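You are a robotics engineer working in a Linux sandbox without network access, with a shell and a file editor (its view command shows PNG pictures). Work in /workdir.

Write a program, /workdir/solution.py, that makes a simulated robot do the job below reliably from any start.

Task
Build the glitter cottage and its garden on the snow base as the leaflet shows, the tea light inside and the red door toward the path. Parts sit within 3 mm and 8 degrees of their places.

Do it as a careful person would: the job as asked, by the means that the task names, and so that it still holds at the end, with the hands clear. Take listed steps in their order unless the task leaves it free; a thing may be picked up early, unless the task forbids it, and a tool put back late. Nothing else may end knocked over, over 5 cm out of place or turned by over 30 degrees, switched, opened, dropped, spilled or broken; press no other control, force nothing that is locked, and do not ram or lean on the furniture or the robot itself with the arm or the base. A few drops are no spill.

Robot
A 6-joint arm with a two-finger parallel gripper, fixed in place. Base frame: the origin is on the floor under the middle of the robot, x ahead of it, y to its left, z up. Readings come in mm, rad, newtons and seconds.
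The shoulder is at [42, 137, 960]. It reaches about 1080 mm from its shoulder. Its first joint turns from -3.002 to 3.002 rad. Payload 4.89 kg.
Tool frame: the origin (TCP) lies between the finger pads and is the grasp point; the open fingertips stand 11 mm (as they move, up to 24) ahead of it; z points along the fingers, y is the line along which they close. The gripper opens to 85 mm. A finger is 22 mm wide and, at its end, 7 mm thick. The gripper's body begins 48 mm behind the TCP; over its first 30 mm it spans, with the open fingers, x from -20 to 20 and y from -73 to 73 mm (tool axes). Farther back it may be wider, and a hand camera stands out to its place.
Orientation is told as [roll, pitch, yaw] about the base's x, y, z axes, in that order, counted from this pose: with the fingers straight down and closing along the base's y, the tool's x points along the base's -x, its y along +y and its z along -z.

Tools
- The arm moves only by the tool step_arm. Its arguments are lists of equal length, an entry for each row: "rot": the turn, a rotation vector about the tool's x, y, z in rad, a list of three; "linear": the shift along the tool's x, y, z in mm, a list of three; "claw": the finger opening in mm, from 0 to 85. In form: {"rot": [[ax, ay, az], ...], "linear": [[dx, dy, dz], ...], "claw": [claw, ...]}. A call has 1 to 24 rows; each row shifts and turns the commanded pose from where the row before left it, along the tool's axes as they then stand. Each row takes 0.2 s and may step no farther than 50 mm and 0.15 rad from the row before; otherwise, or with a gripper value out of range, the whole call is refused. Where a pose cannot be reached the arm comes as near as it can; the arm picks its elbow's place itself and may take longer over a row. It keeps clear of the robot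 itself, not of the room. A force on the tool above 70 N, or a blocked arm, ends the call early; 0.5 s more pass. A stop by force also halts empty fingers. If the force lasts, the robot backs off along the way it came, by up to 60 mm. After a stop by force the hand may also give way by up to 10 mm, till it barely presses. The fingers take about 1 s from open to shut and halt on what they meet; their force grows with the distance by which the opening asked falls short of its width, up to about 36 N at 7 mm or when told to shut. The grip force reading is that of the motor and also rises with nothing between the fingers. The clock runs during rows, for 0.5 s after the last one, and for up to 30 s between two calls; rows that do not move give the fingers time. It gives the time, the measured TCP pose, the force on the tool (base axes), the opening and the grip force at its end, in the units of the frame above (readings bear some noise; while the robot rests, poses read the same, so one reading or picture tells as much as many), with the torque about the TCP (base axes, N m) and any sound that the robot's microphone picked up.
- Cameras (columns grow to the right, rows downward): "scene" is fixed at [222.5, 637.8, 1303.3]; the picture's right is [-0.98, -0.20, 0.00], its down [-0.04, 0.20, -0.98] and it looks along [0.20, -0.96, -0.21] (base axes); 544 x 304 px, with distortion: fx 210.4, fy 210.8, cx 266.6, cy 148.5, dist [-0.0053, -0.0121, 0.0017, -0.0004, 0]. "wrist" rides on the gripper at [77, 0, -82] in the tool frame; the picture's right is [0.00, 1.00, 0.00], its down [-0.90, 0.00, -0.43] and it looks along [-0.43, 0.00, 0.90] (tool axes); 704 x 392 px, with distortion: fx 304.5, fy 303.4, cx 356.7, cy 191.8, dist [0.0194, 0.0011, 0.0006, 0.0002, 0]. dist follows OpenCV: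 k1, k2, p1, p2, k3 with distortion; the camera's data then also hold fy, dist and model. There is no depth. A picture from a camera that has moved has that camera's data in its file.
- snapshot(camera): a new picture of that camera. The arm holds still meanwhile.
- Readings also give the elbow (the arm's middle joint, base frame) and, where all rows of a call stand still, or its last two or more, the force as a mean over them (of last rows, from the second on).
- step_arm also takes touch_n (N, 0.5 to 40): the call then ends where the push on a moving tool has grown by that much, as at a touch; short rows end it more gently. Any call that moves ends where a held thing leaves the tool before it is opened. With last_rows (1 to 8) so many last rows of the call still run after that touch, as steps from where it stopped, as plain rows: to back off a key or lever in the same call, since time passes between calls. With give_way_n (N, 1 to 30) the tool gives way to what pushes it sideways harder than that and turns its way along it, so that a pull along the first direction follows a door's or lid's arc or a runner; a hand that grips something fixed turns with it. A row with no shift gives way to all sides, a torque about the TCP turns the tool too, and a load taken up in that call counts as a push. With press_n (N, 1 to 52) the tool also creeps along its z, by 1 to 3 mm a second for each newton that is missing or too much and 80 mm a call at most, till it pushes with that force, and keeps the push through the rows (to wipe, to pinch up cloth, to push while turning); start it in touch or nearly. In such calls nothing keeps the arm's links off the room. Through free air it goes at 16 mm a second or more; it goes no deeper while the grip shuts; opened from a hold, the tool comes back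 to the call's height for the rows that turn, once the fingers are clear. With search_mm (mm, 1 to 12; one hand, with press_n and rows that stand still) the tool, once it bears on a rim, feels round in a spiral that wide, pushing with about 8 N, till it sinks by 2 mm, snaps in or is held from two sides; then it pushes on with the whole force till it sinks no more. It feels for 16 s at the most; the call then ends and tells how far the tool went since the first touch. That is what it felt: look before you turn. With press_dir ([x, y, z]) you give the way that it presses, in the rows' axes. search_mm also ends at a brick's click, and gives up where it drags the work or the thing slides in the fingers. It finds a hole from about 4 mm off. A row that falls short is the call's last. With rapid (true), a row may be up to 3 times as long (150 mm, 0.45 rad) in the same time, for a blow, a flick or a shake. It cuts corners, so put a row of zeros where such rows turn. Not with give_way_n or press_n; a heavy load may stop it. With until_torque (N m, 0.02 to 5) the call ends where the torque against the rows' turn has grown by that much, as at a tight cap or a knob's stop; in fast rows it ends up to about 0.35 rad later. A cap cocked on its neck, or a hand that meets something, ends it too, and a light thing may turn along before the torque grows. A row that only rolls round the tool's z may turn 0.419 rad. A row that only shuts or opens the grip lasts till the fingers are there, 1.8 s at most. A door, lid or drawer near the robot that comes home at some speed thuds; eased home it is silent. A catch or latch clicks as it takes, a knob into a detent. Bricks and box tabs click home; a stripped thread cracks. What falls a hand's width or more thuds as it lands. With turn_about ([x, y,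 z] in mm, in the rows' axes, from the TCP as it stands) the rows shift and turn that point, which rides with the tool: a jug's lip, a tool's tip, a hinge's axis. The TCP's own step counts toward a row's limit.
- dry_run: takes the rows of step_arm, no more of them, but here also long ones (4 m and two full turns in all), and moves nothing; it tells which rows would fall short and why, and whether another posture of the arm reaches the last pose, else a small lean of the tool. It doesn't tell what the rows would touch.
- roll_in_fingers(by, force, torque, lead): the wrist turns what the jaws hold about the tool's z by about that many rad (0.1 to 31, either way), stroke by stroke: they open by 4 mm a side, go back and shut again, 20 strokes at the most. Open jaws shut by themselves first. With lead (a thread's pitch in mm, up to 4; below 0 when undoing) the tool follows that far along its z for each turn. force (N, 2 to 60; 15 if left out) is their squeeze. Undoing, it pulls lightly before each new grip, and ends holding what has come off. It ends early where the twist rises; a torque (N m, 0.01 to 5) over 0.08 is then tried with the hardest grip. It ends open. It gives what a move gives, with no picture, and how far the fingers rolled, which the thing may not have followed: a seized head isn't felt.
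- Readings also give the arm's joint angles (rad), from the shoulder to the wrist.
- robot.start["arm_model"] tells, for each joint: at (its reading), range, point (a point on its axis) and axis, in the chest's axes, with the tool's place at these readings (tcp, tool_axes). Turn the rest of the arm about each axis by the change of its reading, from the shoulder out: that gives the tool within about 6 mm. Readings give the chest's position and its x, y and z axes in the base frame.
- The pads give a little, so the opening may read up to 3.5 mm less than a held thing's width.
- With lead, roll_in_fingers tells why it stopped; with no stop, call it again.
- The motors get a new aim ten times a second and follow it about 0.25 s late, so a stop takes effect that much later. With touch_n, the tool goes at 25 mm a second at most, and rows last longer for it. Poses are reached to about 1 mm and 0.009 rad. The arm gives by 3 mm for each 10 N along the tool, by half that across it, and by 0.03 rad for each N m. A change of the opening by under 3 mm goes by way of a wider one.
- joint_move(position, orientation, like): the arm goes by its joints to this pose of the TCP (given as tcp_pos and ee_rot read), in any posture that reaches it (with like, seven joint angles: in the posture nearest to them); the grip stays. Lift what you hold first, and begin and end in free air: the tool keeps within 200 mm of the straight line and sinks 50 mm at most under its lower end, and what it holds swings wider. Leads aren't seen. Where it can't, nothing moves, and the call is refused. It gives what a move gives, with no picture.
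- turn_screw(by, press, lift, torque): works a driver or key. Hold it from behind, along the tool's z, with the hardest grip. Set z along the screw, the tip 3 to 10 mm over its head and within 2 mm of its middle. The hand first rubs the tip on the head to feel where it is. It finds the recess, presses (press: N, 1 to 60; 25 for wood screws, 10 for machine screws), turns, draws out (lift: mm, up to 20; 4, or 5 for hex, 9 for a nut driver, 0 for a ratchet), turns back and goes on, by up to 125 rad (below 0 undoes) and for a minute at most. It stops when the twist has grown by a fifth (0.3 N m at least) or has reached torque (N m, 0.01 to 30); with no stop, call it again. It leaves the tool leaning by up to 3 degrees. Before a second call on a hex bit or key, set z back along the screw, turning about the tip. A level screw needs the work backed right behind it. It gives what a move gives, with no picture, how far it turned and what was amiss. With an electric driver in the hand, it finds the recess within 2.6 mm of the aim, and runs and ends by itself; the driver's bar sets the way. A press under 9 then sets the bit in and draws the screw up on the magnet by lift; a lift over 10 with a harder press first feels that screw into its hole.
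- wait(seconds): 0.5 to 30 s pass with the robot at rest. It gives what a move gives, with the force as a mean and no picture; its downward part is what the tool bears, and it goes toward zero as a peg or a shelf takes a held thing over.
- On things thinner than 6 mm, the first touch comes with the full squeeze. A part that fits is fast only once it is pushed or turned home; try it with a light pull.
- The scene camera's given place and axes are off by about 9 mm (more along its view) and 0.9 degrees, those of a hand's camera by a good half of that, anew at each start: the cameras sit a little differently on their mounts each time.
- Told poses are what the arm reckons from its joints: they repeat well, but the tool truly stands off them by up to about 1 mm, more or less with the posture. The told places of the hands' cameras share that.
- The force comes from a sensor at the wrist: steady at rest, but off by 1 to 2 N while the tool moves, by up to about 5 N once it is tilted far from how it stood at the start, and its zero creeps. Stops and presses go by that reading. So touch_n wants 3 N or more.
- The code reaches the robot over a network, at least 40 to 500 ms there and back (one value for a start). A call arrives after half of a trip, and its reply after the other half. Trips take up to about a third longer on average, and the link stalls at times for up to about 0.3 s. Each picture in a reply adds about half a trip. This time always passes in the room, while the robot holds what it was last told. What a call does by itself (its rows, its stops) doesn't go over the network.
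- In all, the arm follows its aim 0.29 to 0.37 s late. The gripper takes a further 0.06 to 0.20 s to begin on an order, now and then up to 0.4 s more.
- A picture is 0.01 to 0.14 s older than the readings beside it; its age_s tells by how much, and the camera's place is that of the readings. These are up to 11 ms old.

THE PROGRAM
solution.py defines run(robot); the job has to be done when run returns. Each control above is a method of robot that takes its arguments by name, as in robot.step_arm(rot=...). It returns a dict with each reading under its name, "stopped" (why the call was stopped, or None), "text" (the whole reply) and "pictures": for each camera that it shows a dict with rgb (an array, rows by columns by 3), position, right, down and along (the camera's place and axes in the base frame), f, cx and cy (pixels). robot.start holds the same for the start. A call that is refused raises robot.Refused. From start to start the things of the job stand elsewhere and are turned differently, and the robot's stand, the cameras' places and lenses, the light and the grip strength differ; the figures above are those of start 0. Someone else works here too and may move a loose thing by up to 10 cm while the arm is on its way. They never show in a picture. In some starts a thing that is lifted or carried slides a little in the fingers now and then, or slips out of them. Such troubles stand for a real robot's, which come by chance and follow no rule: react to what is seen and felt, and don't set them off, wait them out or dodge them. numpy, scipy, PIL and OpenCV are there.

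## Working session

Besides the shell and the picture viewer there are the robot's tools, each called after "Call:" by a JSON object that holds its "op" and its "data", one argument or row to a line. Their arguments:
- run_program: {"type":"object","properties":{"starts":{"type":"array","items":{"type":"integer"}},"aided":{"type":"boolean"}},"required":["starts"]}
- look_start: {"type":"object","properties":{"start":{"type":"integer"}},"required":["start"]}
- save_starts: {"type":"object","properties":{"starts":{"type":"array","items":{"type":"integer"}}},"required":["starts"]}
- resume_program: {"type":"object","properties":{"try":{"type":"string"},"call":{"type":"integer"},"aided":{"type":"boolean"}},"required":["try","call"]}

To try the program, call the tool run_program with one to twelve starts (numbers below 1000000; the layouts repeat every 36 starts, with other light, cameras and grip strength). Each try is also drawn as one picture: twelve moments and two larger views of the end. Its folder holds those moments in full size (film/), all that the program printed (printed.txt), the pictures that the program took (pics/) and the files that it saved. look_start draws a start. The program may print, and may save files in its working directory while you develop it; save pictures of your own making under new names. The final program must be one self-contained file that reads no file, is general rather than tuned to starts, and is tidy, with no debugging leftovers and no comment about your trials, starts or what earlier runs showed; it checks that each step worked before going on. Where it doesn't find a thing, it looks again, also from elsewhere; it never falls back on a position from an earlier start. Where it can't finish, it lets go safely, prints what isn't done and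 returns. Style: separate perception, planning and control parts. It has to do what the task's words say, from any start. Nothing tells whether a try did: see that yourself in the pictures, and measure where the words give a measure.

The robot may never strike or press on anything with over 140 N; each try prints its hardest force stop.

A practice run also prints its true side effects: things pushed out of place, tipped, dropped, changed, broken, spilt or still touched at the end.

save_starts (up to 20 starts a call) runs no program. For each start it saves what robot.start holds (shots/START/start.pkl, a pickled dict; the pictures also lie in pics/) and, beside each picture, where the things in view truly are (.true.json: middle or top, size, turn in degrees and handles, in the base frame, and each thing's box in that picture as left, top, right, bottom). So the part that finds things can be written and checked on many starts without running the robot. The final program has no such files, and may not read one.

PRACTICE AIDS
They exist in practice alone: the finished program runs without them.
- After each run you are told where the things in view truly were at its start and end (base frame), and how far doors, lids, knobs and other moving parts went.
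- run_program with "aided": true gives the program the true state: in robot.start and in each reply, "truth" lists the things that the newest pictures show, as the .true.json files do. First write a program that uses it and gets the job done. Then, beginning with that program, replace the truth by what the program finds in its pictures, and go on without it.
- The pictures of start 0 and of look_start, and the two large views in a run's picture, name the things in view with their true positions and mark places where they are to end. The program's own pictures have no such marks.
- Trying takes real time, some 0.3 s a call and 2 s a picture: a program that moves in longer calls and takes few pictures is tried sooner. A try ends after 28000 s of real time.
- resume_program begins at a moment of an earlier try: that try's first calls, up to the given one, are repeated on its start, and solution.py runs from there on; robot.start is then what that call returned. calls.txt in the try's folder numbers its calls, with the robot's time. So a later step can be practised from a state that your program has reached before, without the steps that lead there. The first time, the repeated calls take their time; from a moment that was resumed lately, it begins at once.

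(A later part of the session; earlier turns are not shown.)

```bash
cd /workdir; cat src/40_scene.py
```

```text
# =============================================================================
# Perception: what is where
# =============================================================================

# How far a thing may be off its known pose: along and around the axes of a pivot.
ROUND_ON_TABLE = (4, 4, 0.4, 0.002, 0.002, 0.001)
FLAT_ON_TABLE = (4, 4, 0.4, 0.002, 0.002, 0.05)
IN_GROOVE = (4, 1.2, 0.4, 0.03, 0.003, 0.015)
IN_SEAT = (0.5, 0.5, 3, 0.03, 0.03, 0.01)
ON_GABLES = (2, 2, 2, 0.03, 0.03, 0.04)
FALLEN = (4, 4, 0.1, 0.003, 0.003, 0.05)


@dataclass(eq=False)
class Part(Thing):
    """A part of the kit. It is loose, stands in the rack or the base (its holder), or is held."""
    kind: Kind = None
    holder: Thing = None
    seat: Seat = None
    nose_seen: bool = False
    tried_grips: list = field(default_factory=list)     # since it was last lifted

    @property
    def standing(self):
        """Whether it is the right way up, and in a groove or slot if it needs one."""
        return lean_of(self.pose) < 0.2 and (self.holder is not None or not self.kind.flat)

    def forget(self):
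        self.pose, self.holder, self.seat, self.nose_seen = None, None, None, False

    @property
    def home(self):
        """Whether it sits all the way down in a seat."""
        if not self.seat:
            return False
        offset = apply(inverse(self.holder.pose @ self.seat.pose), self.centre) - self.solid.centre
        return norm(offset[:2]) < 2.8 and offset[2] < (4.2 if self.kind.round else 2.8)

    @property
    def faceless(self):
        """Whether it has a front that has not been seen yet."""
        return self.kind is SNOWMAN and not self.nose_seen

    @property
    def groove(self):
        """The frame of the floor of the rack's groove under it; None if it is not in the rack."""
        if self.holder is None or self.seat:
            return None
        x, y, _ = apply(inverse(self.holder.pose), self.centre)
        return self.holder.pose @ frame((x, min(GROOVES, key=lambda groove: abs(groove - y)), RACK_FLOOR))

    @property
    def rest(self):
        """The pose at which it is gripped: a plate that leans in a groove comes square between the pads."""
        groove = self.groove
        if groove is None:
            return self.pose
        local = inverse(groove) @ self.pose
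        local = frame(rotation=swing(local[:3, 1], [0, np.sign(local[1, 1]), 0])) @ local
        return groove @ shifted(local, [0, -local[1, 3], 0])

    @property
    def play(self):
        """How far it may be off its pose, and the pivot for that."""
        if self.seat:
            return ON_GABLES if self.kind is ROOF else IN_SEAT, self.pose
        if self.holder is not None:
            return IN_GROOVE, self.groove
        if self.standing:
            return ROUND_ON_TABLE if self.kind.round else FLAT_ON_TABLE, self.pose
        return FALLEN, frame(self.centre)


class Grasp:
    """A part in the hand, and how it sits there by the pictures taken since it last slid."""

    SLIDING = (4, 0.6, 4, 0.01, 0.15, 0.01)

    def __init__(self, part, grip, hand):
        self.part, self.grip = part, grip
        self.pivot = frame(apply(inverse(grip.pose), grip.middle))
        self.first = self.anchor = self.offset_of(inverse(hand) @ part.rest) * [1, 0, 1, 0, 1, 0]
        self.readings = []
        self.jammed = False

    def pose_at(self, offset):
        return self.pivot @ nudge(offset) @ inverse(self.grip.pose @ self.pivot)

    def offset_of(self, pose):
        return as_six(inverse(self.pivot) @ pose @ self.grip.pose @ self.pivot)

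    @property
    def offset(self):
        return np.median(self.readings, axis=0) if self.readings else self.anchor

    @property
    def pose(self):
        """The part's pose in the tool frame."""
        return self.pose_at(self.offset)

    @property
    def actual(self):
        """The grip as it is, rather than as it was meant."""
        return replace(self.grip, pose=inverse(self.pose), middle=apply(inverse(self.pose), self.pivot[:3, 3]))

    @property
    def firm(self):
        """Whether the part has slid too little to need a new grip."""
        slide = self.anchor - self.first
        return norm(slide[:3]) < (1 if self.part.kind.bristly else 7.5) and abs(slide[4]) < 0.15

    def shift_by(self, shift):
        """Notes that the part sits elsewhere by this shift, in the tool frame."""
        self.anchor, self.readings = self.offset + np.r_[shift, 0, 0, 0], []

    def fitted(self, view, others, offset, spread, reach):
        result = fit(self.part.at(view.hand @ self.pose_at(offset)), [view], others, spread, reach, view.hand @ self.pivot)
        return result.support, self.offset_of(inverse(view.hand) @ result.pose)

    def slide_seen(self, view, others):
        """The offset to which the view shows the part to have slid, or None."""
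        if self.part.kind.flat and not self.grip.edgewise:
            pivot = self.actual.middle * [1, 0, 1]
            slide, gain = slide_of_plate(view, self.part.at(view.hand @ self.pose), pivot)
            note("  rim", slide[::2], gain)  #DBG
            return self.offset_of(self.pose @ frame(pivot) @ nudge(slide) @ frame(-pivot)) if gain > 3.5 else None
        kept = self.fitted(view, others, self.offset, np.array(self.grip.play) / 2, 1)[0]
        down = -view.hand[2, :3] * [1, 0, 1]
        starts = [self.offset + np.r_[drop * down, 0, tilt, 0] for drop in (0, 7, 14, 21) for tilt in (0, 0.25, -0.25)]
        spread = np.maximum(self.SLIDING, self.grip.play)
        support, slid = max((self.fitted(view, others, start, spread, 6) for start in starts[:1 if kept > 0.5 else None]),
                            key=lambda result: result[0])
        moved = norm(apply(self.pose_at(slid), self.part.solid.corners) - apply(self.pose, self.part.solid.corners)).max()
        note("  kept", kept, "slid", support, moved)  #DBG
        least_move, least_support = (6, 0.55) if self.part.kind.bristly else (1.5, 0.45)
        return slid if moved > least_move and support > max(kept + 0.12, least_support) else None

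    def measure(self, view, others, clean, lifted=True):
        """Takes in a view, which counts for the pose only if it is clean or shows a slide. Gives the support."""
        slid = self.slide_seen(view, others) if lifted else None
        if slid is not None:
            note("  SLID", (slid - self.first) * [1, 1, 1, 1e3, 1e3, 1e3])  #DBG
            self.anchor, self.readings = slid, []
        support, offset = self.fitted(view, others, self.anchor, self.grip.play, 2)
        note("  held", offset * [1, 1, 1, 1e3, 1e3, 1e3], support)  #DBG
        if clean or not self.readings:
            self.readings.append(offset)
        return support


class Scene:
    """The table and all that is on it, as last seen."""

    def __init__(self):
        self.table = None
        self.base = Thing("snow base", base_shape())
        self.rack = Thing("rack", rack_shape())
        self.leaflet = Thing("leaflet", leaflet_shape())
        self.parts = [Part(seat.kind.name, seat.kind.solid, kind=seat.kind) for seat in LEAFLET_ORDER]
        self.doubted = {}       # for the kinds of part that have been missed: where

    def things(self, *but):
        return [thing for thing in [self.base, self.rack, self.leaflet] + self.parts
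                if thing.pose is not None and thing not in but]

    def doubt(self, part):
        self.doubted[part.kind] = part.centre
        part.holder = part.seat = None

    def lose(self, part):
        self.doubt(part)
        part.forget()

    def in_doubt(self, part):
        """Whether a part is missing, or lies loose near where one of its kind was missed."""
        return part.pose is None or not part.holder and norm((part.centre - self.doubted.get(part.kind, np.inf))[:2]) < 150

    def riders(self, holder):
        return [part for part in self.parts if part.holder is holder]

    def is_filled(self, seat):
        return any(part.seat is seat and part.home for part in self.parts)

    def on_base(self, part):
        return (abs(apply(inverse(self.base.pose) @ part.pose, part.solid.probes)[:, :2]) < self.base.solid.high[:2] - 4).all(1).any()

    def move(self, thing, pose):
        """Notes a thing's new pose; what stands on it goes along."""
        for part in self.riders(thing):
            part.pose = pose @ inverse(thing.pose) @ part.pose
        thing.pose = pose

    def assembly(self, thing, pose):
        """A thing and its riders as they would stand with the thing at this pose."""
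        return [thing.at(pose)] + [part.at(pose @ inverse(thing.pose) @ part.pose) for part in self.riders(thing)]

    def fit_at(self, thing, pose, views, spread, reach, pivot=None):
        """Fits a thing from a guessed pose, with its riders along."""
        others = self.things(thing, *self.riders(thing)) + self.assembly(thing, pose)[1:]
        return fit(thing.at(pose), views, others, spread, reach, pivot)

    def refit(self, thing, views, reach=6.0):
        """Brings a thing's pose up to date if the views show it near there, and tells whether they do.

        The rack, which its plates may hide, also passes where too little of it is in view.
        """
        if isinstance(thing, Part):
            (spread, pivot), least = thing.play, 0.3 if thing.seat or thing.kind.bristly else 0.45
        else:
            spread, pivot, least = (2, 2, 0.5, 0.002, 0.002, 0.02), None, 0.6 if thing is self.base else 0.45
        result = self.fit_at(thing, thing.pose, views, spread, reach, pivot)
        note("  refit", thing.name, off(thing.pose, result.pose), result.support, result.amount)  #DBG
        if result.support > least:
            self.move(thing, result.pose)
        return result.support > least or thing is self.rack and result.amount < 60

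    def align(self, pose, views):
        """If the views show the base near this pose, notes that and shifts each by the little that it is off."""
        fits = [self.fit_at(self.base, pose, [view], (2, 2, 0.5, 0.002, 0.002, 0.004), 5) for view in views]
        note("base", [round(float(f.support), 2) for f in fits], pose[:3, 3])  #DBG
        if np.average([result.support for result in fits], weights=[result.amount + 1 for result in fits]) < 0.68:
            return False
        self.move(self.base, pose)
        for view, result in zip(views, fits):
            if result.support > 0.6:
                view.hand = pose @ inverse(result.pose) @ view.hand
        return True

    def find_base(self, search, rise=0.5):
        base, views = self.base, search.views
        for guess in itertools.islice(search.candidates(self.assembly(base, frame(UP * BASE_HEIGHT)), turns(72), 300), 2):
            fits = [self.fit_at(base, guess @ upright(0, 0, BASE_HEIGHT, yaw), views, (10, 10, rise, 0.002, 0.002, 0.1), 10)
                    for yaw in turns(2)]
            if self.align(max(fits, key=lambda result: result.support).pose, views):
                return True
        return False

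    def base_in(self, view):
        """Where one view shows the bare base, even if the camera's told place is well off."""
        guesses = Search([view], self.table).candidates([self.base.at(frame(UP * BASE_HEIGHT))], [yaw_of(self.base.pose)], 300)
        poses = [self.base.pose] + [raised(guess, BASE_HEIGHT) for guess in itertools.islice(guesses, 1)]
        fits = [fit(self.base.at(pose), [view], [], (10, 10, 10, 0.02, 0.02, 0.05), 14) for pose in poses]
        return max(fits, key=lambda result: result.support).pose

    def find_leaflet(self, search):
        yaws = self.table.yaw + np.linspace(-0.6, 0.6, 25)
        for guess in itertools.islice(search.candidates([self.leaflet.at(np.eye(4))], yaws), 1):
            fits = [self.fit_at(self.leaflet, guess @ frame((0, slip, 0)), search.views, (8, 8, 1, 0.002, 0.004, 0.05), 12)
                    for slip in range(-36, 37, 12)]
            self.leaflet.pose = max(fits, key=lambda result: result.support).pose
            note("leaflet", self.leaflet.pose[:3, 3], agreement(self.leaflet, search.views, self.things()))  #DBG
            return agreement(self.leaflet, search.views, self.things())[0] > 0.2
        return False

    def find_rack(self, search):
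        """The rack's rails look alike, so of its likely places the one counts that also explains its plates."""
        rack, views = self.rack, search.views
        yaws = turns(36, np.pi) + self.table.yaw - np.pi
        guess = next(search.candidates([rack.at(np.eye(4))], yaws), None)
        if guess is None:
            return False
        plates = [part for part in self.parts if part.kind.flat and part.pose is None]
        starts = [guess @ frame((0, slip, 0)) for slip in range(-24, 25, 8)] + [rack.pose] * (rack.pose is not None)
        fits = [fit(rack.at(start), views[:3], self.things(rack), FLAT_ON_TABLE, 6) for start in starts]
        tried, best = [], (0.5, rack.pose, None)
        for result in sorted(fits, key=lambda result: -result.support):
            if len(tried) < 3 and all(gap_between(result.pose, pose)[0] > 3 for pose in tried):
                tried.append(result.pose)
                rack.pose = result.pose
                merit = self.find_plates(views)
                result = fit(rack, views[:3], self.things(), FLAT_ON_TABLE, 2)
                note("rack", result.pose[:2, 3], result.support, merit)  #DBG
                if result.support + merit > best[0]:
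                    best = result.support + merit, result.pose, [part.pose for part in plates]
                for part in plates:
                    part.pose = part.holder = None
        rack.pose = best[1]
        for part, pose in zip(plates, best[2] or ()):
            part.pose, part.holder = pose, None if pose is None else rack
        return best[2] is not None

    def find_plates(self, views):
        """Tells which plate stands in which groove of the rack; gives the sum of their supports."""
        total = 0.0
        for groove in GROOVES:
            place = self.rack.pose @ frame((0, groove, RACK_FLOOR))
            missing = {part.kind: part for part in self.parts if part.kind.flat and part.pose is None}
            guesses = [(part, place @ upright(0, 0, 0, yaw))
                       for part in missing.values() for yaw in turns(2 // part.kind.alike)]
            merits = [np.prod(agreement(part.at(pose), views, self.things()))
                      + 4 * np.prod(agreement(part.at(pose), views, self.things(), ["red", "pane"]))
                      for part, pose in guesses]
            if guesses and max(merits) > 0:
                part, pose = guesses[np.argmax(merits)]
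                result = self.fit_at(part, pose, views, IN_GROOVE, 5)
                if result.support > 0.45:
                    part.pose, part.holder = result.pose, self.rack
                    total += result.support
        return total

    def find_loose(self, part, search):
        best, floor = None, 0.75
        for guess in itertools.islice(search.candidates([part.at(np.eye(4))], [0] if part.kind.round else turns(24, np.pi)), 4):
            result = self.fit_at(part, guess, search.views, ROUND_ON_TABLE if part.kind.round else FLAT_ON_TABLE, 5)
            match, area = agreement(part.at(result.pose), search.views, self.things())
            merit = result.support + min(match, 0.3)
            note("  loose", part.name, result.pose[:2, 3], result.support, match, area)  #DBG
            if merit > floor and match > 0.05 and area > 100:
                best, floor = result.pose, merit
            if floor > 1.05:
                break
        part.pose = best

    def verify(self, part, views, close=False):
        """Forgets a part unless the views show it where it was, or show too little to tell. Close views also measure it."""
        result = fit(part, views, self.things(), part.play[0], 2.5, part.play[1])
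        match, shift = agreement(part, views, self.things())[0], norm(part.at(result.pose).centre - part.centre)
        note("  shows", part.name, result.support, result.amount, match, off(part.pose, result.pose))  #DBG
        if result.amount > 40 and (result.support + min(match, 0.3) < 0.6 or shift > 6):
            self.lose(part)
        elif close and result.amount > 100:
            part.pose = result.pose

    def find_all(self, views, held=None):
        """Finds the large things and the standing parts afresh. Tells whether the large things were all there."""
        for part in self.parts:
            if part is not held and part.pose is not None and not part.seat and (part.standing or part.kind in self.doubted):
                part.forget()
        if not self.find_base(Search(views, self.table)):
            return False
        for part in self.parts[::-1]:
            if part is not held and part.pose is not None and not part.seat:
                self.verify(part, views)
        search = Search(views, self.table)
        search.explain(self.things(self.rack, self.leaflet, held))
        for thing, find in ((self.leaflet, self.find_leaflet), (self.rack, self.find_rack)):
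            if not find(search):
                return False
            search.explain([thing] + self.riders(thing))
        for kind in (ROOF, TEA_LIGHT, SNOWMAN, CREAM_TREE, GREEN_TREE, LANTERN):
            for part in self.parts:
                if part.kind is kind and part.pose is None:
                    self.find_loose(part, search)
                    search.explain([part] if part.pose is not None else [])
        self.table.learn_walls(self.rack, [thing for thing in self.things(self.leaflet, held) if lean_of(thing.pose) < 0.2])
        return True

    def free_seats(self, kind):
        return [seat for seat in LEAFLET_ORDER if seat.kind is kind and all(part.seat is not seat for part in self.parts)]

    def seats_near(self, kind, point):
        """The poses of the free seats near a point."""
        poses = [self.base.pose @ seat.pose for seat in self.free_seats(kind)]
        return [pose for pose in poses if norm((pose[:3, 3] - point)[:2]) < 110]

    def likely_places(self, part, views):
        """Points at which a missing part may lie: by the views, and by where it was missed."""
        missed = self.doubted.get(part.kind)
        seeds = list(itertools.islice(self.hunt(part, views).seeds(missed), 3))
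        if missed is not None and self.table.margin(missed) > 0:
            below = np.r_[missed[:2], self.floor(missed[None])[0] + 15]
            seeds[1:1] = [below] + [apply(pose, part.solid.centre) for pose in self.seats_near(part.kind, missed)]
        return [seed for index, seed in enumerate(seeds) if all(norm((seed - other)[:2]) > 40 for other in seeds[:index])]

    def find_fallen(self, part, target, views):
        """Looks for a part, any way up, in close views of a point. Tells whether it is there."""
        hunt = self.hunt(part, views)
        seeds = [target] + [seed for seed in itertools.islice(hunt.seeds(target), 1) if 15 < norm(seed - target) < 130]
        pose, rating = max((hunt.best(seed, self.seats_near(part.kind, seed)) for seed in seeds), key=lambda rated: rated[1])
        note("  fallen", part.name, part.at(pose).centre, np.degrees(lean_of(pose)), rating)  #DBG
        if rating > 0.6:
            part.pose = pose
            self.find_support(part)
            self.table.learn_walls(self.rack, [part])
        return rating > 0.6

    def find_support(self, part):
        """Works out whether a part has come to rest in a seat, in a groove or on the level, and poses it so."""
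        kind, centre = part.kind, part.centre
        for seat, yaw in itertools.product(self.free_seats(kind), turns(kind.alike)):
            seated = part.at(spun(self.base.pose @ seat.pose, yaw))
            if norm((seated.centre - centre)[:2]) < 5 and gap_between(seated.pose, part.pose)[1] < 0.15 and not part.faceless:
                part.holder, part.seat = self.base, seat
                return
        rotation, local = part.pose[:3, :3], apply(inverse(self.rack.pose), part.corners)
        foot = local[local[:, 2].argmin()]
        if (kind.flat and abs(rotation[:, 1] @ self.rack.pose[:3, 1]) > 0.99 and foot[2] < RACK_FLOOR + 4
                and abs(foot[0]) < 75 and min(abs(foot[1] - groove) for groove in GROOVES) < 4):
            part.holder = self.rack
            return
        axis = rotation[:, 1 if kind.flat else 2]
        if abs(axis[2]) > np.cos(0.05 if kind.flat else 0.12):
            rotation = swing(axis * np.sign(axis[2]), UP) @ rotation
        elif kind.round:
            rotation = rotation @ turn(UP * wrap(np.arctan2(rotation[2, 1], rotation[2, 0]), 2 * np.pi / kind.sides))
        part.pose = frame(centre - rotation @ kind.solid.centre, rotation)
        self.bed(part, 3)

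    def bed(self, part, tolerance):
        """Poses a part that is about as high as its floor right on it."""
        probes = apply(part.pose, part.solid.probes)
        clearance = (probes[:, 2] - self.floor(probes)).min()
        if abs(clearance) < tolerance:
            part.pose = raised(part.pose, -clearance)

    def floor(self, points):
        """The height of the table, the base or the rack's floor under points."""
        heights = np.full(points.shape[:-1], self.table.height)
        for thing, top in ((self.base, 0), (self.rack, RACK_FLOOR)):
            local = apply(inverse(thing.pose), points)
            inside = (abs(local[..., :2]) < thing.solid.high[:2] - 2).all(-1)
            heights[inside] = (points[..., 2] - local[..., 2] + top)[inside]
        return heights

    def hunt(self, part, views):
        return Hunt(part, views, self.things(part), self.table, self.floor)

    def changed(self, view):
        """Whether, near the hand, the view shows something on the bare table, or bare table in a thing's stead."""
        prospect = Prospect(view, self.things(), self.table)
        points, bare = prospect.points, prospect.colours == "table"
        covered = ~bare & (prospect.colours != "shade")
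        green = likeness(prospect.coarse(view.tones), "table")
        odd = np.where(bare, (ndimage.distance_transform_edt(bare) * prospect.cell > 10) & (green < 0.1),
                       (ndimage.distance_transform_edt(covered) * prospect.cell > 7) & (green > 0.6))
        odd &= (norm((points - view.hand[:3, 3])[..., :2]) < 140) & (self.table.margin(points) > 25) & ~prospect.unknown
        odd = ndimage.binary_opening(odd & (prospect.coarse(view.fingers(12)) == 0), np.ones((2, 2)))
        note("  odd", (prospect.cell[odd] ** 2).sum())  #DBG
        return (prospect.cell[odd] ** 2).sum() > 150

    def face_signs(self, snowman, view):
        """For each of 120 turns of the snowman: how well a view shows its orange nose and its two dark eyes there."""
        def ring(radius, height):
            points = apply(snowman.pose, [radius * heading(yaw - np.pi / 2) + UP * height for yaw in turns(120)])
            pixels, clear = in_sight(view, points)
            depth, _, colour = cast(self.things(), view.eye, unit(points - view.eye))
            clear &= (depth > norm(points - view.eye)) | (colour == "carrot")
            return view.read(view.tones, pixels[None])[0].T, clear & ~np.isin(colour, ("wood", "amber", "straw", "socket", "pane"))

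        nose = np.mean([clear * (np.clip(np.minimum(yellow, 0.3 - green), 0.05, 0.5) - 0.17)
                        for (green, yellow, _), clear in (ring(radius, 37) for radius in (11.5, 12.5, 13.5))], axis=0)
        (_, _, light), clear = ring(10.1, 40.2)
        darker = np.minimum(np.roll(light, 4), np.roll(light, -4)) - light
        spots = (np.clip(darker, 0, 0.5) - 0.12) * ndimage.minimum_filter1d(clear, 13, mode="wrap")
        return ndimage.gaussian_filter1d(nose + (np.roll(spots, 6) + np.roll(spots, -6)) / 2, 1, mode="wrap")

    def find_nose(self, snowman, views):
        """Turns the snowman's pose to where the views show its face, else to its hidden side. Tells how sure that is."""
        yaws, score = turns(120), sum(self.face_signs(snowman, view) for view in views)
        best = np.argmax(score + 0.05 * ndimage.gaussian_filter1d(score, 10, mode="wrap"))
        snowman.pose = spun(snowman.pose, yaws[best])
        note("nose", np.degrees(yaw_of(snowman.pose)), score[best], score[abs(wrap(yaws - yaws[best])) > 0.3].max())  #DBG
        return score[best] - max(0, score[abs(wrap(yaws - yaws[best])) > 0.3].max())
```

```bash
cd /workdir; cat src/78_hands.py src/80_job.py
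```

```text
class Handling:
    """Picks parts up, puts them down, and slides the base and the rack; each checked by sight and by feel."""

    # Where to aim, beside the place that the pictures give, when a part has met the rim of its seat.
    # Along a slot, aims count away from the end that has touched.
    SLOT_AIMS = ((0, 0), (0.3, 0), (0.9, 0), (0.3, 0.4), (0.3, -0.4), (1.5, 0), (-0.6, 0), (2.1, 0), (0.6, 0.8), (0.6, -0.8))
    ROOF_AIMS = tuple((0, along) for along in (0, 0, 0.8, -0.8, 1.6, -1.6))
    GROOVE_AIMS = tuple((0, across) for across in (0, 0.6, -0.6, 1.2, -1.2, 1.8, -1.8, 2.4, -2.4))
    HOLE_AIMS = ((0, 0), (0, 0)) + tuple(0.6 * heading(angle)[:2] for angle in turns(6)[[0, 3, 1, 4, 2, 5]])
    HOVER = 4.5

    def __init__(self, cell):
        self.cell, self.arm, self.scene = cell, cell.arm, cell.scene
        self.wary = False

    def confirm_surroundings(self, view):
        """Something unexpected in view is worth a new survey, but not twice in a row."""
        self.wary = not self.wary and self.scene.changed(view)
        if self.wary:
            raise Surprise("something on the table has moved")

    def confirm_held(self, view, clean):
        cell = self.cell
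        if cell.grasp.measure(view, self.scene.things(cell.held), clean) < 0.25 and not cell.grasp.jammed:
            cell.grasp.jammed = True
            raise Trouble(f"the {cell.held.name} does not sit in the hand as it should")
        cell.expect()

    def reach_down(self, hand, grip, rise):
        """From above a pose of the hand, lines the open fingers up and goes down to it by feel."""
        arm, way = self.arm, way_up(hand)
        middle, closing = apply(inverse(grip.pose), grip.middle), unit(hand[:2, 1])
        self.cell.expect(arm.correct(shifted(hand, way * rise)))
        rise = (arm.pose - hand)[2, 3] / way[2]
        arm.settle(middle, apply(hand, middle) + way * rise,
                   np.array([np.array([-closing[1], closing[0]]) / 0.8, closing / 0.4]))
        tips = [apply(hand, fingers_shape(round(opening)).corners) for opening in (arm.claw, grip.width)]
        gap, shut_gap = ((corners[:, 2] - self.scene.floor(corners)).min() / way[2] for corners in tips)
        if not -1 < shut_gap < 3.5:
            return self.cell.expect(arm.shift(-way * rise, 8, touch_n=6))
        self.cell.expect(arm.shift(-way * (rise - 3), 8, touch_n=6))
        arm.shift(-way * (3 + gap + 3), 0.6, touch_n=3)
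        touched = arm.touched
        note("  floor", gap, (arm.pose - hand)[2, 3], touched, arm.force)  #DBG
        self.cell.expect(arm.shift(way * (gap if touched else gap + 3), 3, rest=2))

    def close_on(self, grip):
        """Shuts the fingers: hard on faces, and on a plate's edges only as hard as it takes to hold it."""
        self.arm.grip(grip.width - (3.5 if grip.edgewise else 9))
        if grip.edgewise and self.arm.reply["finger_force"] < 8:
            self.arm.grip(self.arm.claw - 3.1)

    def withdraw(self, rise):
        """Goes up and clear, as far as the arm gets."""
        self.arm.aim = self.arm.pose
        self.arm.shift(way_up(self.arm.pose) * rise, 8)

    def pick(self, part, grip):
        cell, arm, holder = self.cell, self.arm, part.holder
        lift = max(22, part.seat.depth + 8 if part.seat else 0)
        rise = overhead(part.solid, part.rest, grip)
        arm.claw = grip.ajar
        part.tried_grips.append(grip)
        cell.travel(shifted(part.rest @ grip.pose, rise * way_up(part.rest @ grip.pose)))
        views = [cell.look()]
        for thing in filter(None, (holder, part)):
            cell.confirm(thing, views)
        self.confirm_surroundings(views[0])
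        if part.groove is not None:
            arm.claw = max(grip.ajar, 2 * abs(apply(inverse(part.rest), part.corners)[:, 1]).max() + 8)
        try:
            self.reach_down(part.rest @ grip.pose, grip, rise)
            views.append(cell.look())
            cell.confirm(part, views, 2)
            self.close_on(grip)
            note("  gripped", arm.opening, arm.reply["finger_force"], arm.force, off(part.rest @ grip.pose, arm.pose))  #DBG
            tolerance = 0.4 if grip.edgewise and len(part.tried_grips) < 4 else 4
            if not arm.holding or abs(arm.opening - grip.width) > tolerance:
                raise Trouble(f"the fingers did not close on the {part.name}")
        except Trouble:
            arm.grip(max(grip.ajar, arm.opening))
            self.withdraw(rise)
            raise
        cell.grasp, part.holder, part.seat = Grasp(part, grip, arm.pose), None, None
        cell.grasp.measure(cell.look(), self.scene.things(part), clean=True, lifted=False)
        cell.expect(arm.shift(UP * lift, 5))
        view = cell.look()
        seen = cell.grasp.measure(view, self.scene.things(part), clean=True) > 0.25
        if not (seen and cell.grasp.firm) or holder and not self.scene.refit(holder, [view], 3):
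            arm.shift(UP * -lift, 2, touch_n=5)
            self.let_go(grip.ajar, rise + lift)
            self.scene.lose(part)
            raise Surprise(f"the {part.name} did not come up as it should")
        part.tried_grips.clear()

    def let_go(self, opening, rise):
        self.cell.grasp = None
        self.arm.grip(opening)
        self.withdraw(rise)

    def set_down(self):
        """Lowers the held part right where it is till it bears on something, and lets go."""
        self.lower(self.arm.pose[2, 3] - self.scene.table.height, 4)
        self.let_go(self.cell.grasp.grip.ajar, 80)

    def put(self, place, goal):
        """Takes the held part to a goal, which is given in the frame of the place's holder if it has one."""
        cell, arm, grasp, part, holder = self.cell, self.arm, self.cell.grasp, self.cell.held, place.holder

        def target():
            return holder.pose @ goal if holder else goal

        cell.travel(raised(target(), place.depth + 30) @ inverse(grasp.pose))
        view = cell.look()
        if holder:
            cell.confirm(holder, [view])
        self.confirm_held(view, clean=True)
        self.confirm_surroundings(view)
        opening = max(grasp.grip.ajar - 4, min(grasp.grip.width + 8, WIDE_OPEN))
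        hand = target() @ inverse(grasp.pose)
        if place.seat and not grasp.firm or not cell.motion.passable([hand], cell.motion.bodies(opening), self.scene.things(part), 0):
            raise Trouble(f"the {part.name} has slid too far in the fingers")
        try:
            if holder:
                self.insert(place, target)
            else:
                cell.expect(arm.correct(raised(hand, 22), 10))
                self.lower(22 if grasp.grip.edgewise else 40, 3)
        except Trouble:
            self.withdraw(place.depth + 30)
            raise
        part.pose, part.holder, part.seat = (tipped(part.solid, target()) if place.after else target()), holder, place.seat
        self.let_go(opening, max(place.depth + 30, overhead(part.solid, target(), grasp.grip)))
        view = cell.look()
        if holder:
            cell.confirm(holder, [view], 3)
        cell.confirm(part, [view], 4 if holder else 8)
        note("  seated", off(target(), part.pose))  #DBG

    def lower(self, distance, force):
        """Lowers the held part by this distance, or till it bears on something; tells whether it does."""
        self.cell.expect(self.arm.shift(UP * -distance, 1.2, touch_n=force, rest=3), touch_is_fine=True)
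        return self.arm.touched

    def line_up(self, place, target, aim):
        """Brings the held part just over its guides, by the pictures of both."""
        cell, arm, grasp, kind = self.cell, self.arm, self.cell.grasp, self.cell.held.kind
        for reach in (2, 1.5):
            view = cell.look()
            cell.confirm(place.holder, [view], reach)
            self.confirm_held(view, clean=False)
            axes = (place.holder.pose @ place.seat.pose if place.seat else place.holder.pose)[:2, :2].T
            hand = raised(target(), place.depth + self.HOVER) @ inverse(grasp.pose)
            distance, angle = gap_between(hand, arm.pose)
            if angle > 0.012 or distance > 2.5:
                cell.expect(arm.correct(hand, 10))
            heights = apply(target(), kind.solid.corners)[:, 2]
            foot = kind.solid.corners[heights < heights.min() + 0.5].mean(0)
            tolerance = (1, 0.2) if not place.seat else (0.3, 0.1) if kind.flat else (0.5, 0.5) if kind is ROOF else (0.18, 0.18)
            if not arm.settle(apply(grasp.pose, foot), apply(target(), foot) + np.r_[aim @ axes, 0],
                              axes / np.array(tolerance)[:, None]):
                break
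        cell.expect()

    def insert(self, place, target):
        """Lowers the held part into its guides; where it meets their rim, it lifts and aims again."""
        cell, arm, grasp, kind = self.cell, self.arm, self.cell.grasp, self.cell.held.kind

        def height():
            return (arm.pose @ grasp.pose - target())[2, 3]

        def hover(beside=0 * UP):
            return shifted(target(), beside + UP * (place.depth + self.HOVER)) @ inverse(grasp.pose)

        if not place.seat:
            cell.expect(arm.correct(raised(hover(5.5 * place.holder.pose[:3, 1]), 22), 10))
            if self.lower(22 + self.HOVER + 5, 2.5):
                note("  rail", height() - place.depth)  #DBG
                grasp.shift_by(arm.pose[2, :3] * (place.depth - height() - 0.5))
            cell.expect(arm.shift(UP * (place.depth + self.HOVER - height()), 2))
        cell.expect(arm.correct(hover(), 5, touch_n=5), touch_is_fine=True)
        aims = (self.GROOVE_AIMS if not place.seat else self.SLOT_AIMS if kind.flat
                else self.ROOF_AIMS if kind is ROOF else self.HOLE_AIMS)
        touched_end = 0
        for aim in np.array(() if arm.touched else aims):
            self.line_up(place, target, aim * [-touched_end or 1, 1])
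            cell.expect(arm.follow([], rest=2))
            free_force, free_torque = arm.force, arm.torque
            self.lower(height() - place.depth + 2.5, 12 if place.seat else 3)
            force = arm.force - free_force
            note("  entry", aim, height(), force, touched_end)  #DBG
            if force[2] < 2.5:
                self.lower(height() + 2, 6 if place.seat else 3)
                note("  down", height(), arm.force - free_force)  #DBG
                if height() < np.clip(place.depth - 3, 2.5, 7):
                    return
            elif kind.flat and place.seat and not touched_end:
                torque = arm.torque - free_torque + np.cross((arm.pose - target())[:3, 3], force)
                touched_end = np.sign(np.cross(UP, torque) @ (place.holder.pose @ place.seat.pose)[:3, 0])
            note("  JAM")  #DBG
            cell.expect(arm.shift(UP * (max(place.depth - height(), 0) + self.HOVER + 0.5), 2))
        grasp.jammed = True
        raise Trouble(f"the {cell.held.name} does not go into its place")

    def transfer(self, transfer):
        place = transfer.place
        goal = inverse(place.holder.pose) @ transfer.goal if place.holder else transfer.goal
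        if not self.cell.grasp:
            self.pick(transfer.part, transfer.grip)
        self.put(place, goal)

    def push(self, push):
        """Pushes a part along; where it ends is left to the next survey."""
        cell, arm, part = self.cell, self.arm, push.part
        arm.claw = 0.0
        cell.travel(raised(part.pose @ push.grip.pose, 50))
        cell.confirm(part, [cell.look()])
        try:
            self.reach_down(part.pose @ push.grip.pose, push.grip, 50)
            start = arm.pose
            arm.shift(push.shift + 5 * unit(push.shift), 5, touch_n=5)
            note("  pushed", arm.touched, (arm.pose - start)[:3, 3], arm.force)  #DBG
            part.pose = shifted(part.pose, (arm.pose - start)[:3, 3])
            arm.shift(-3 * unit(push.shift))
        finally:
            self.scene.lose(part)
            self.withdraw(50)

    def slide(self, slide):
        cell, arm, thing, grip = self.cell, self.arm, slide.thing, slide.grip
        arm.claw = grip.ajar
        cell.travel(raised(thing.pose @ grip.pose, 50))
        view = cell.look()
        cell.confirm(thing, [view])
        self.confirm_surroundings(view)
        try:
            self.reach_down(thing.pose @ grip.pose, grip, 50)
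            self.close_on(grip)
            note("  slide grip", arm.opening, arm.reply["finger_force"], arm.force)  #DBG
            hold = inverse(thing.pose) @ arm.aim
            cell.expect(arm.follow([pose @ hold for pose in line_of_poses(thing.pose, slide.goal, 4, 0.025)], touch_n=15))
            note("  slid", arm.opening, arm.reply["finger_force"], arm.force)  #DBG
            self.scene.move(thing, slide.goal)
        finally:
            self.let_go(grip.ajar, 50)
        cell.confirm(thing, [cell.look()], 8)


# =============================================================================
# The job
# =============================================================================

class Job:
    """Fills the seats in the leaflet's order; after any trouble it looks at everything again and plans anew."""

    PATIENCE = 30   # what may be spent on one seat: a move costs 1, a trouble 1 more, and an impasse 5 more

    def __init__(self, robot):
        self.cell = Cell(robot)
        self.scene = self.cell.scene
        self.planner = Planner(self.cell.motion)
        self.handling = Handling(self.cell)
        self.homes = {}
        self.calibrated = self.surveyed = self.inspected = False

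    @property
    def open_seats(self):
        return [seat for seat in LEAFLET_ORDER if not self.scene.is_filled(seat)]

    def home(self, thing):
        return self.homes.get(thing, thing.pose)

    def transfer(self, transfer):
        note("  plan", transfer.part.name, transfer.cost, np.degrees(np.arccos(min(1, -transfer.grip.pose[2, 2]))), transfer.grip.width,  #DBG
             "seat" if transfer.place.seat else transfer.goal[:3, 3])  #DBG
        self.handling.transfer(transfer)

    def clear_away(self, part, away_from):
        transfer = next(self.planner.errand(part).asides([away_from]), None)
        if not transfer:
            raise Impasse(f"the {part.name} is in the way of the {away_from.name}")
        self.transfer(transfer)

    def slide(self, slide):
        """Slides the base or the rack, or else first takes away one of the parts in its way."""
        self.homes.setdefault(slide.thing, slide.thing.pose)
        if slide.blockers:
            return self.clear_away(slide.blockers[0], slide.thing.at(slide.goal))
        note("  plan slide", slide.thing.name, off(slide.thing.pose, slide.goal))  #DBG
        self.handling.slide(slide)

    def rack_return(self):
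        """The slide that puts the rack back, if it was moved and is no longer needed nearer."""
        rack, home = self.scene.rack, self.home(self.scene.rack)
        distance, angle = gap_between(rack.pose, home)
        orderly = all(part.pose is not None and part.standing for part in self.scene.parts if part.kind.flat)
        if (distance > 8 or angle > 0.06) and orderly and self.planner.plates_in_reach(home, 8):
            return self.planner.slide_to(rack, home)
        return None

    def put_down(self, seat=None):
        """Takes the held part to the seat if it is gripped well enough for that, else to any safe place."""
        part, grasp = self.cell.held, self.cell.grasp
        errand = self.planner.errand(part)
        ready = seat and part.kind is seat.kind and grasp.grip.precise and grasp.firm and not (grasp.jammed or part.faceless)
        transfer = ready and errand.held(grasp.actual, seat) or errand.held(grasp.actual)
        if not transfer:
            raise Impasse(f"there is no place to put the {part.name} down")
        self.transfer(transfer)

    def fill(self, seat):
        """Makes one move toward filling a seat. What has fallen, or lies on the base, comes first."""
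        scene, planner = self.scene, self.planner
        loose = [part for part in scene.parts if part.pose is not None and not part.home]
        for part in loose:
            if not (part.holder or part.standing):
                scene.bed(part, 1.2)
        strays = [part for part in loose if scene.on_base(part)]
        parts = [part for part in loose if part.kind is seat.kind]
        if strays and strays[0] not in parts:
            return self.clear_away(strays[0], scene.base)
        parts = strays[:1] or [part for part in parts if not part.standing] or parts
        if not parts:
            raise Impasse(f"the {seat.kind.name} is not in sight")
        slide = self.rack_return() if scene.riders(scene.base) or strays else planner.base_slide(self.home(scene.base))
        if slide:
            return self.slide(slide)
        for part in parts:
            if part.faceless and part.standing:
                self.cell.find_nose(part)
        transfer = planner.direct(parts, seat)
        slide = not transfer and seat.kind.flat and parts[0].standing and planner.rack_slide(self.home(scene.rack))
        if slide:
            return self.slide(slide)
        transfer = transfer or planner.staged(parts, seat) or next(filter(None, (planner.unblocking(part, seat) for part in parts)), None)
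        if transfer:
            return self.transfer(transfer)
        slide = not strays and planner.base_slide(self.home(scene.base))
        if not slide:
            raise Impasse(f"the arm finds no way to bring the {seat.kind.name} to its place")
        self.slide(slide)

    def dislodge(self, seat):
        """Carries or else pushes the fallen part that holds up the work to somewhere else, to plan anew from there."""
        errands = [self.planner.errand(part) for part in self.scene.parts if part.pose is not None
                   and not (part.holder or part.standing) and (part.kind is seat.kind or self.scene.on_base(part))]
        if transfer := next((transfer for errand in errands for transfer in errand.asides([])), None):
            return self.transfer(transfer)
        push = next(filter(None, (errand.push() for errand in errands)), None)
        if not push:
            raise Impasse(f"the arm finds no way to bring the {seat.kind.name} to its place")
        note("  plan push", push.part.name, push.shift)  #DBG
        self.surveyed = False
        self.handling.push(push)

    def with_least_brush(self, move, seat):
        """Makes a move that leaves the hand full room; only where there is none, one that passes ever closer."""
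        motion = self.cell.motion
        try:
            for motion.brush in (0.0, 3.0, 6.0):
                with contextlib.suppress(Impasse):
                    return move(seat)
            motion.brush = 9.0
            return move(seat)
        finally:
            motion.brush = 0.0

    def advance(self):
        """Does the next thing that there is to do."""
        seat = next(iter(self.open_seats), None)
        if not self.calibrated:
            self.cell.calibrate(self.cell.find_table())
            self.calibrated = True
        elif not self.surveyed:
            self.cell.survey()
            self.surveyed = True
        elif self.cell.grasp:
            self.with_least_brush(self.put_down, seat)
        elif seat:
            try:
                self.with_least_brush(self.fill, seat)
            except Impasse:
                self.with_least_brush(self.dislodge, seat)
        elif slide := self.rack_return():
            self.slide(slide)
        else:
            self.inspected = self.surveyed = self.cell.inspect()

    def build(self):
        """Works till the build has passed its inspection, or patience with one seat runs out. Gives the last trouble."""
        spent, reason = np.zeros(len(LEAFLET_ORDER) + 1), "too many moves"
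        while not self.inspected:
            left = len(self.open_seats)
            if spent[left] >= self.PATIENCE:
                return reason
            if not spent[left]: note("==", self.open_seats[0].kind.name if left else "end", self.cell.arm.reply["clock"])  #DBG
            try:
                spent[left] += 1 if self.surveyed else 0.1
                self.advance()
            except Exception as trouble:    # also where a fit or a plan broke down: the answer is to look again
                note("TROUBLE", trouble, "" if isinstance(trouble, Trouble) else "BUG " + _tb.format_exc())  #DBG
                spent[left] += 5 if isinstance(trouble, Impasse) else 1
                self.surveyed &= bool(self.cell.grasp) and not isinstance(trouble, Surprise)
                reason = str(trouble)
        return None

    def finish(self):
        """Sets down what is still held, and takes the hand away."""
        for step in (self.put_down, self.handling.set_down, self.cell.stand_clear):
            if self.calibrated and (self.cell.grasp or step == self.cell.stand_clear):
                    step()

    def run(self):
        reason = self.build()
        self.finish()
        if reason:
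            print(f"Stopped: {reason}.")
        for seat in self.open_seats:
            print(f"Not done: the {seat.kind.name} is not in its place.")
        rack = self.scene.rack
        if rack in self.homes and rack.pose is not None and gap_between(rack.pose, self.homes[rack])[0] > 30:
            print("Not done: the rack is not back where it stood.")


def run(robot):
    Job(robot).run()
```

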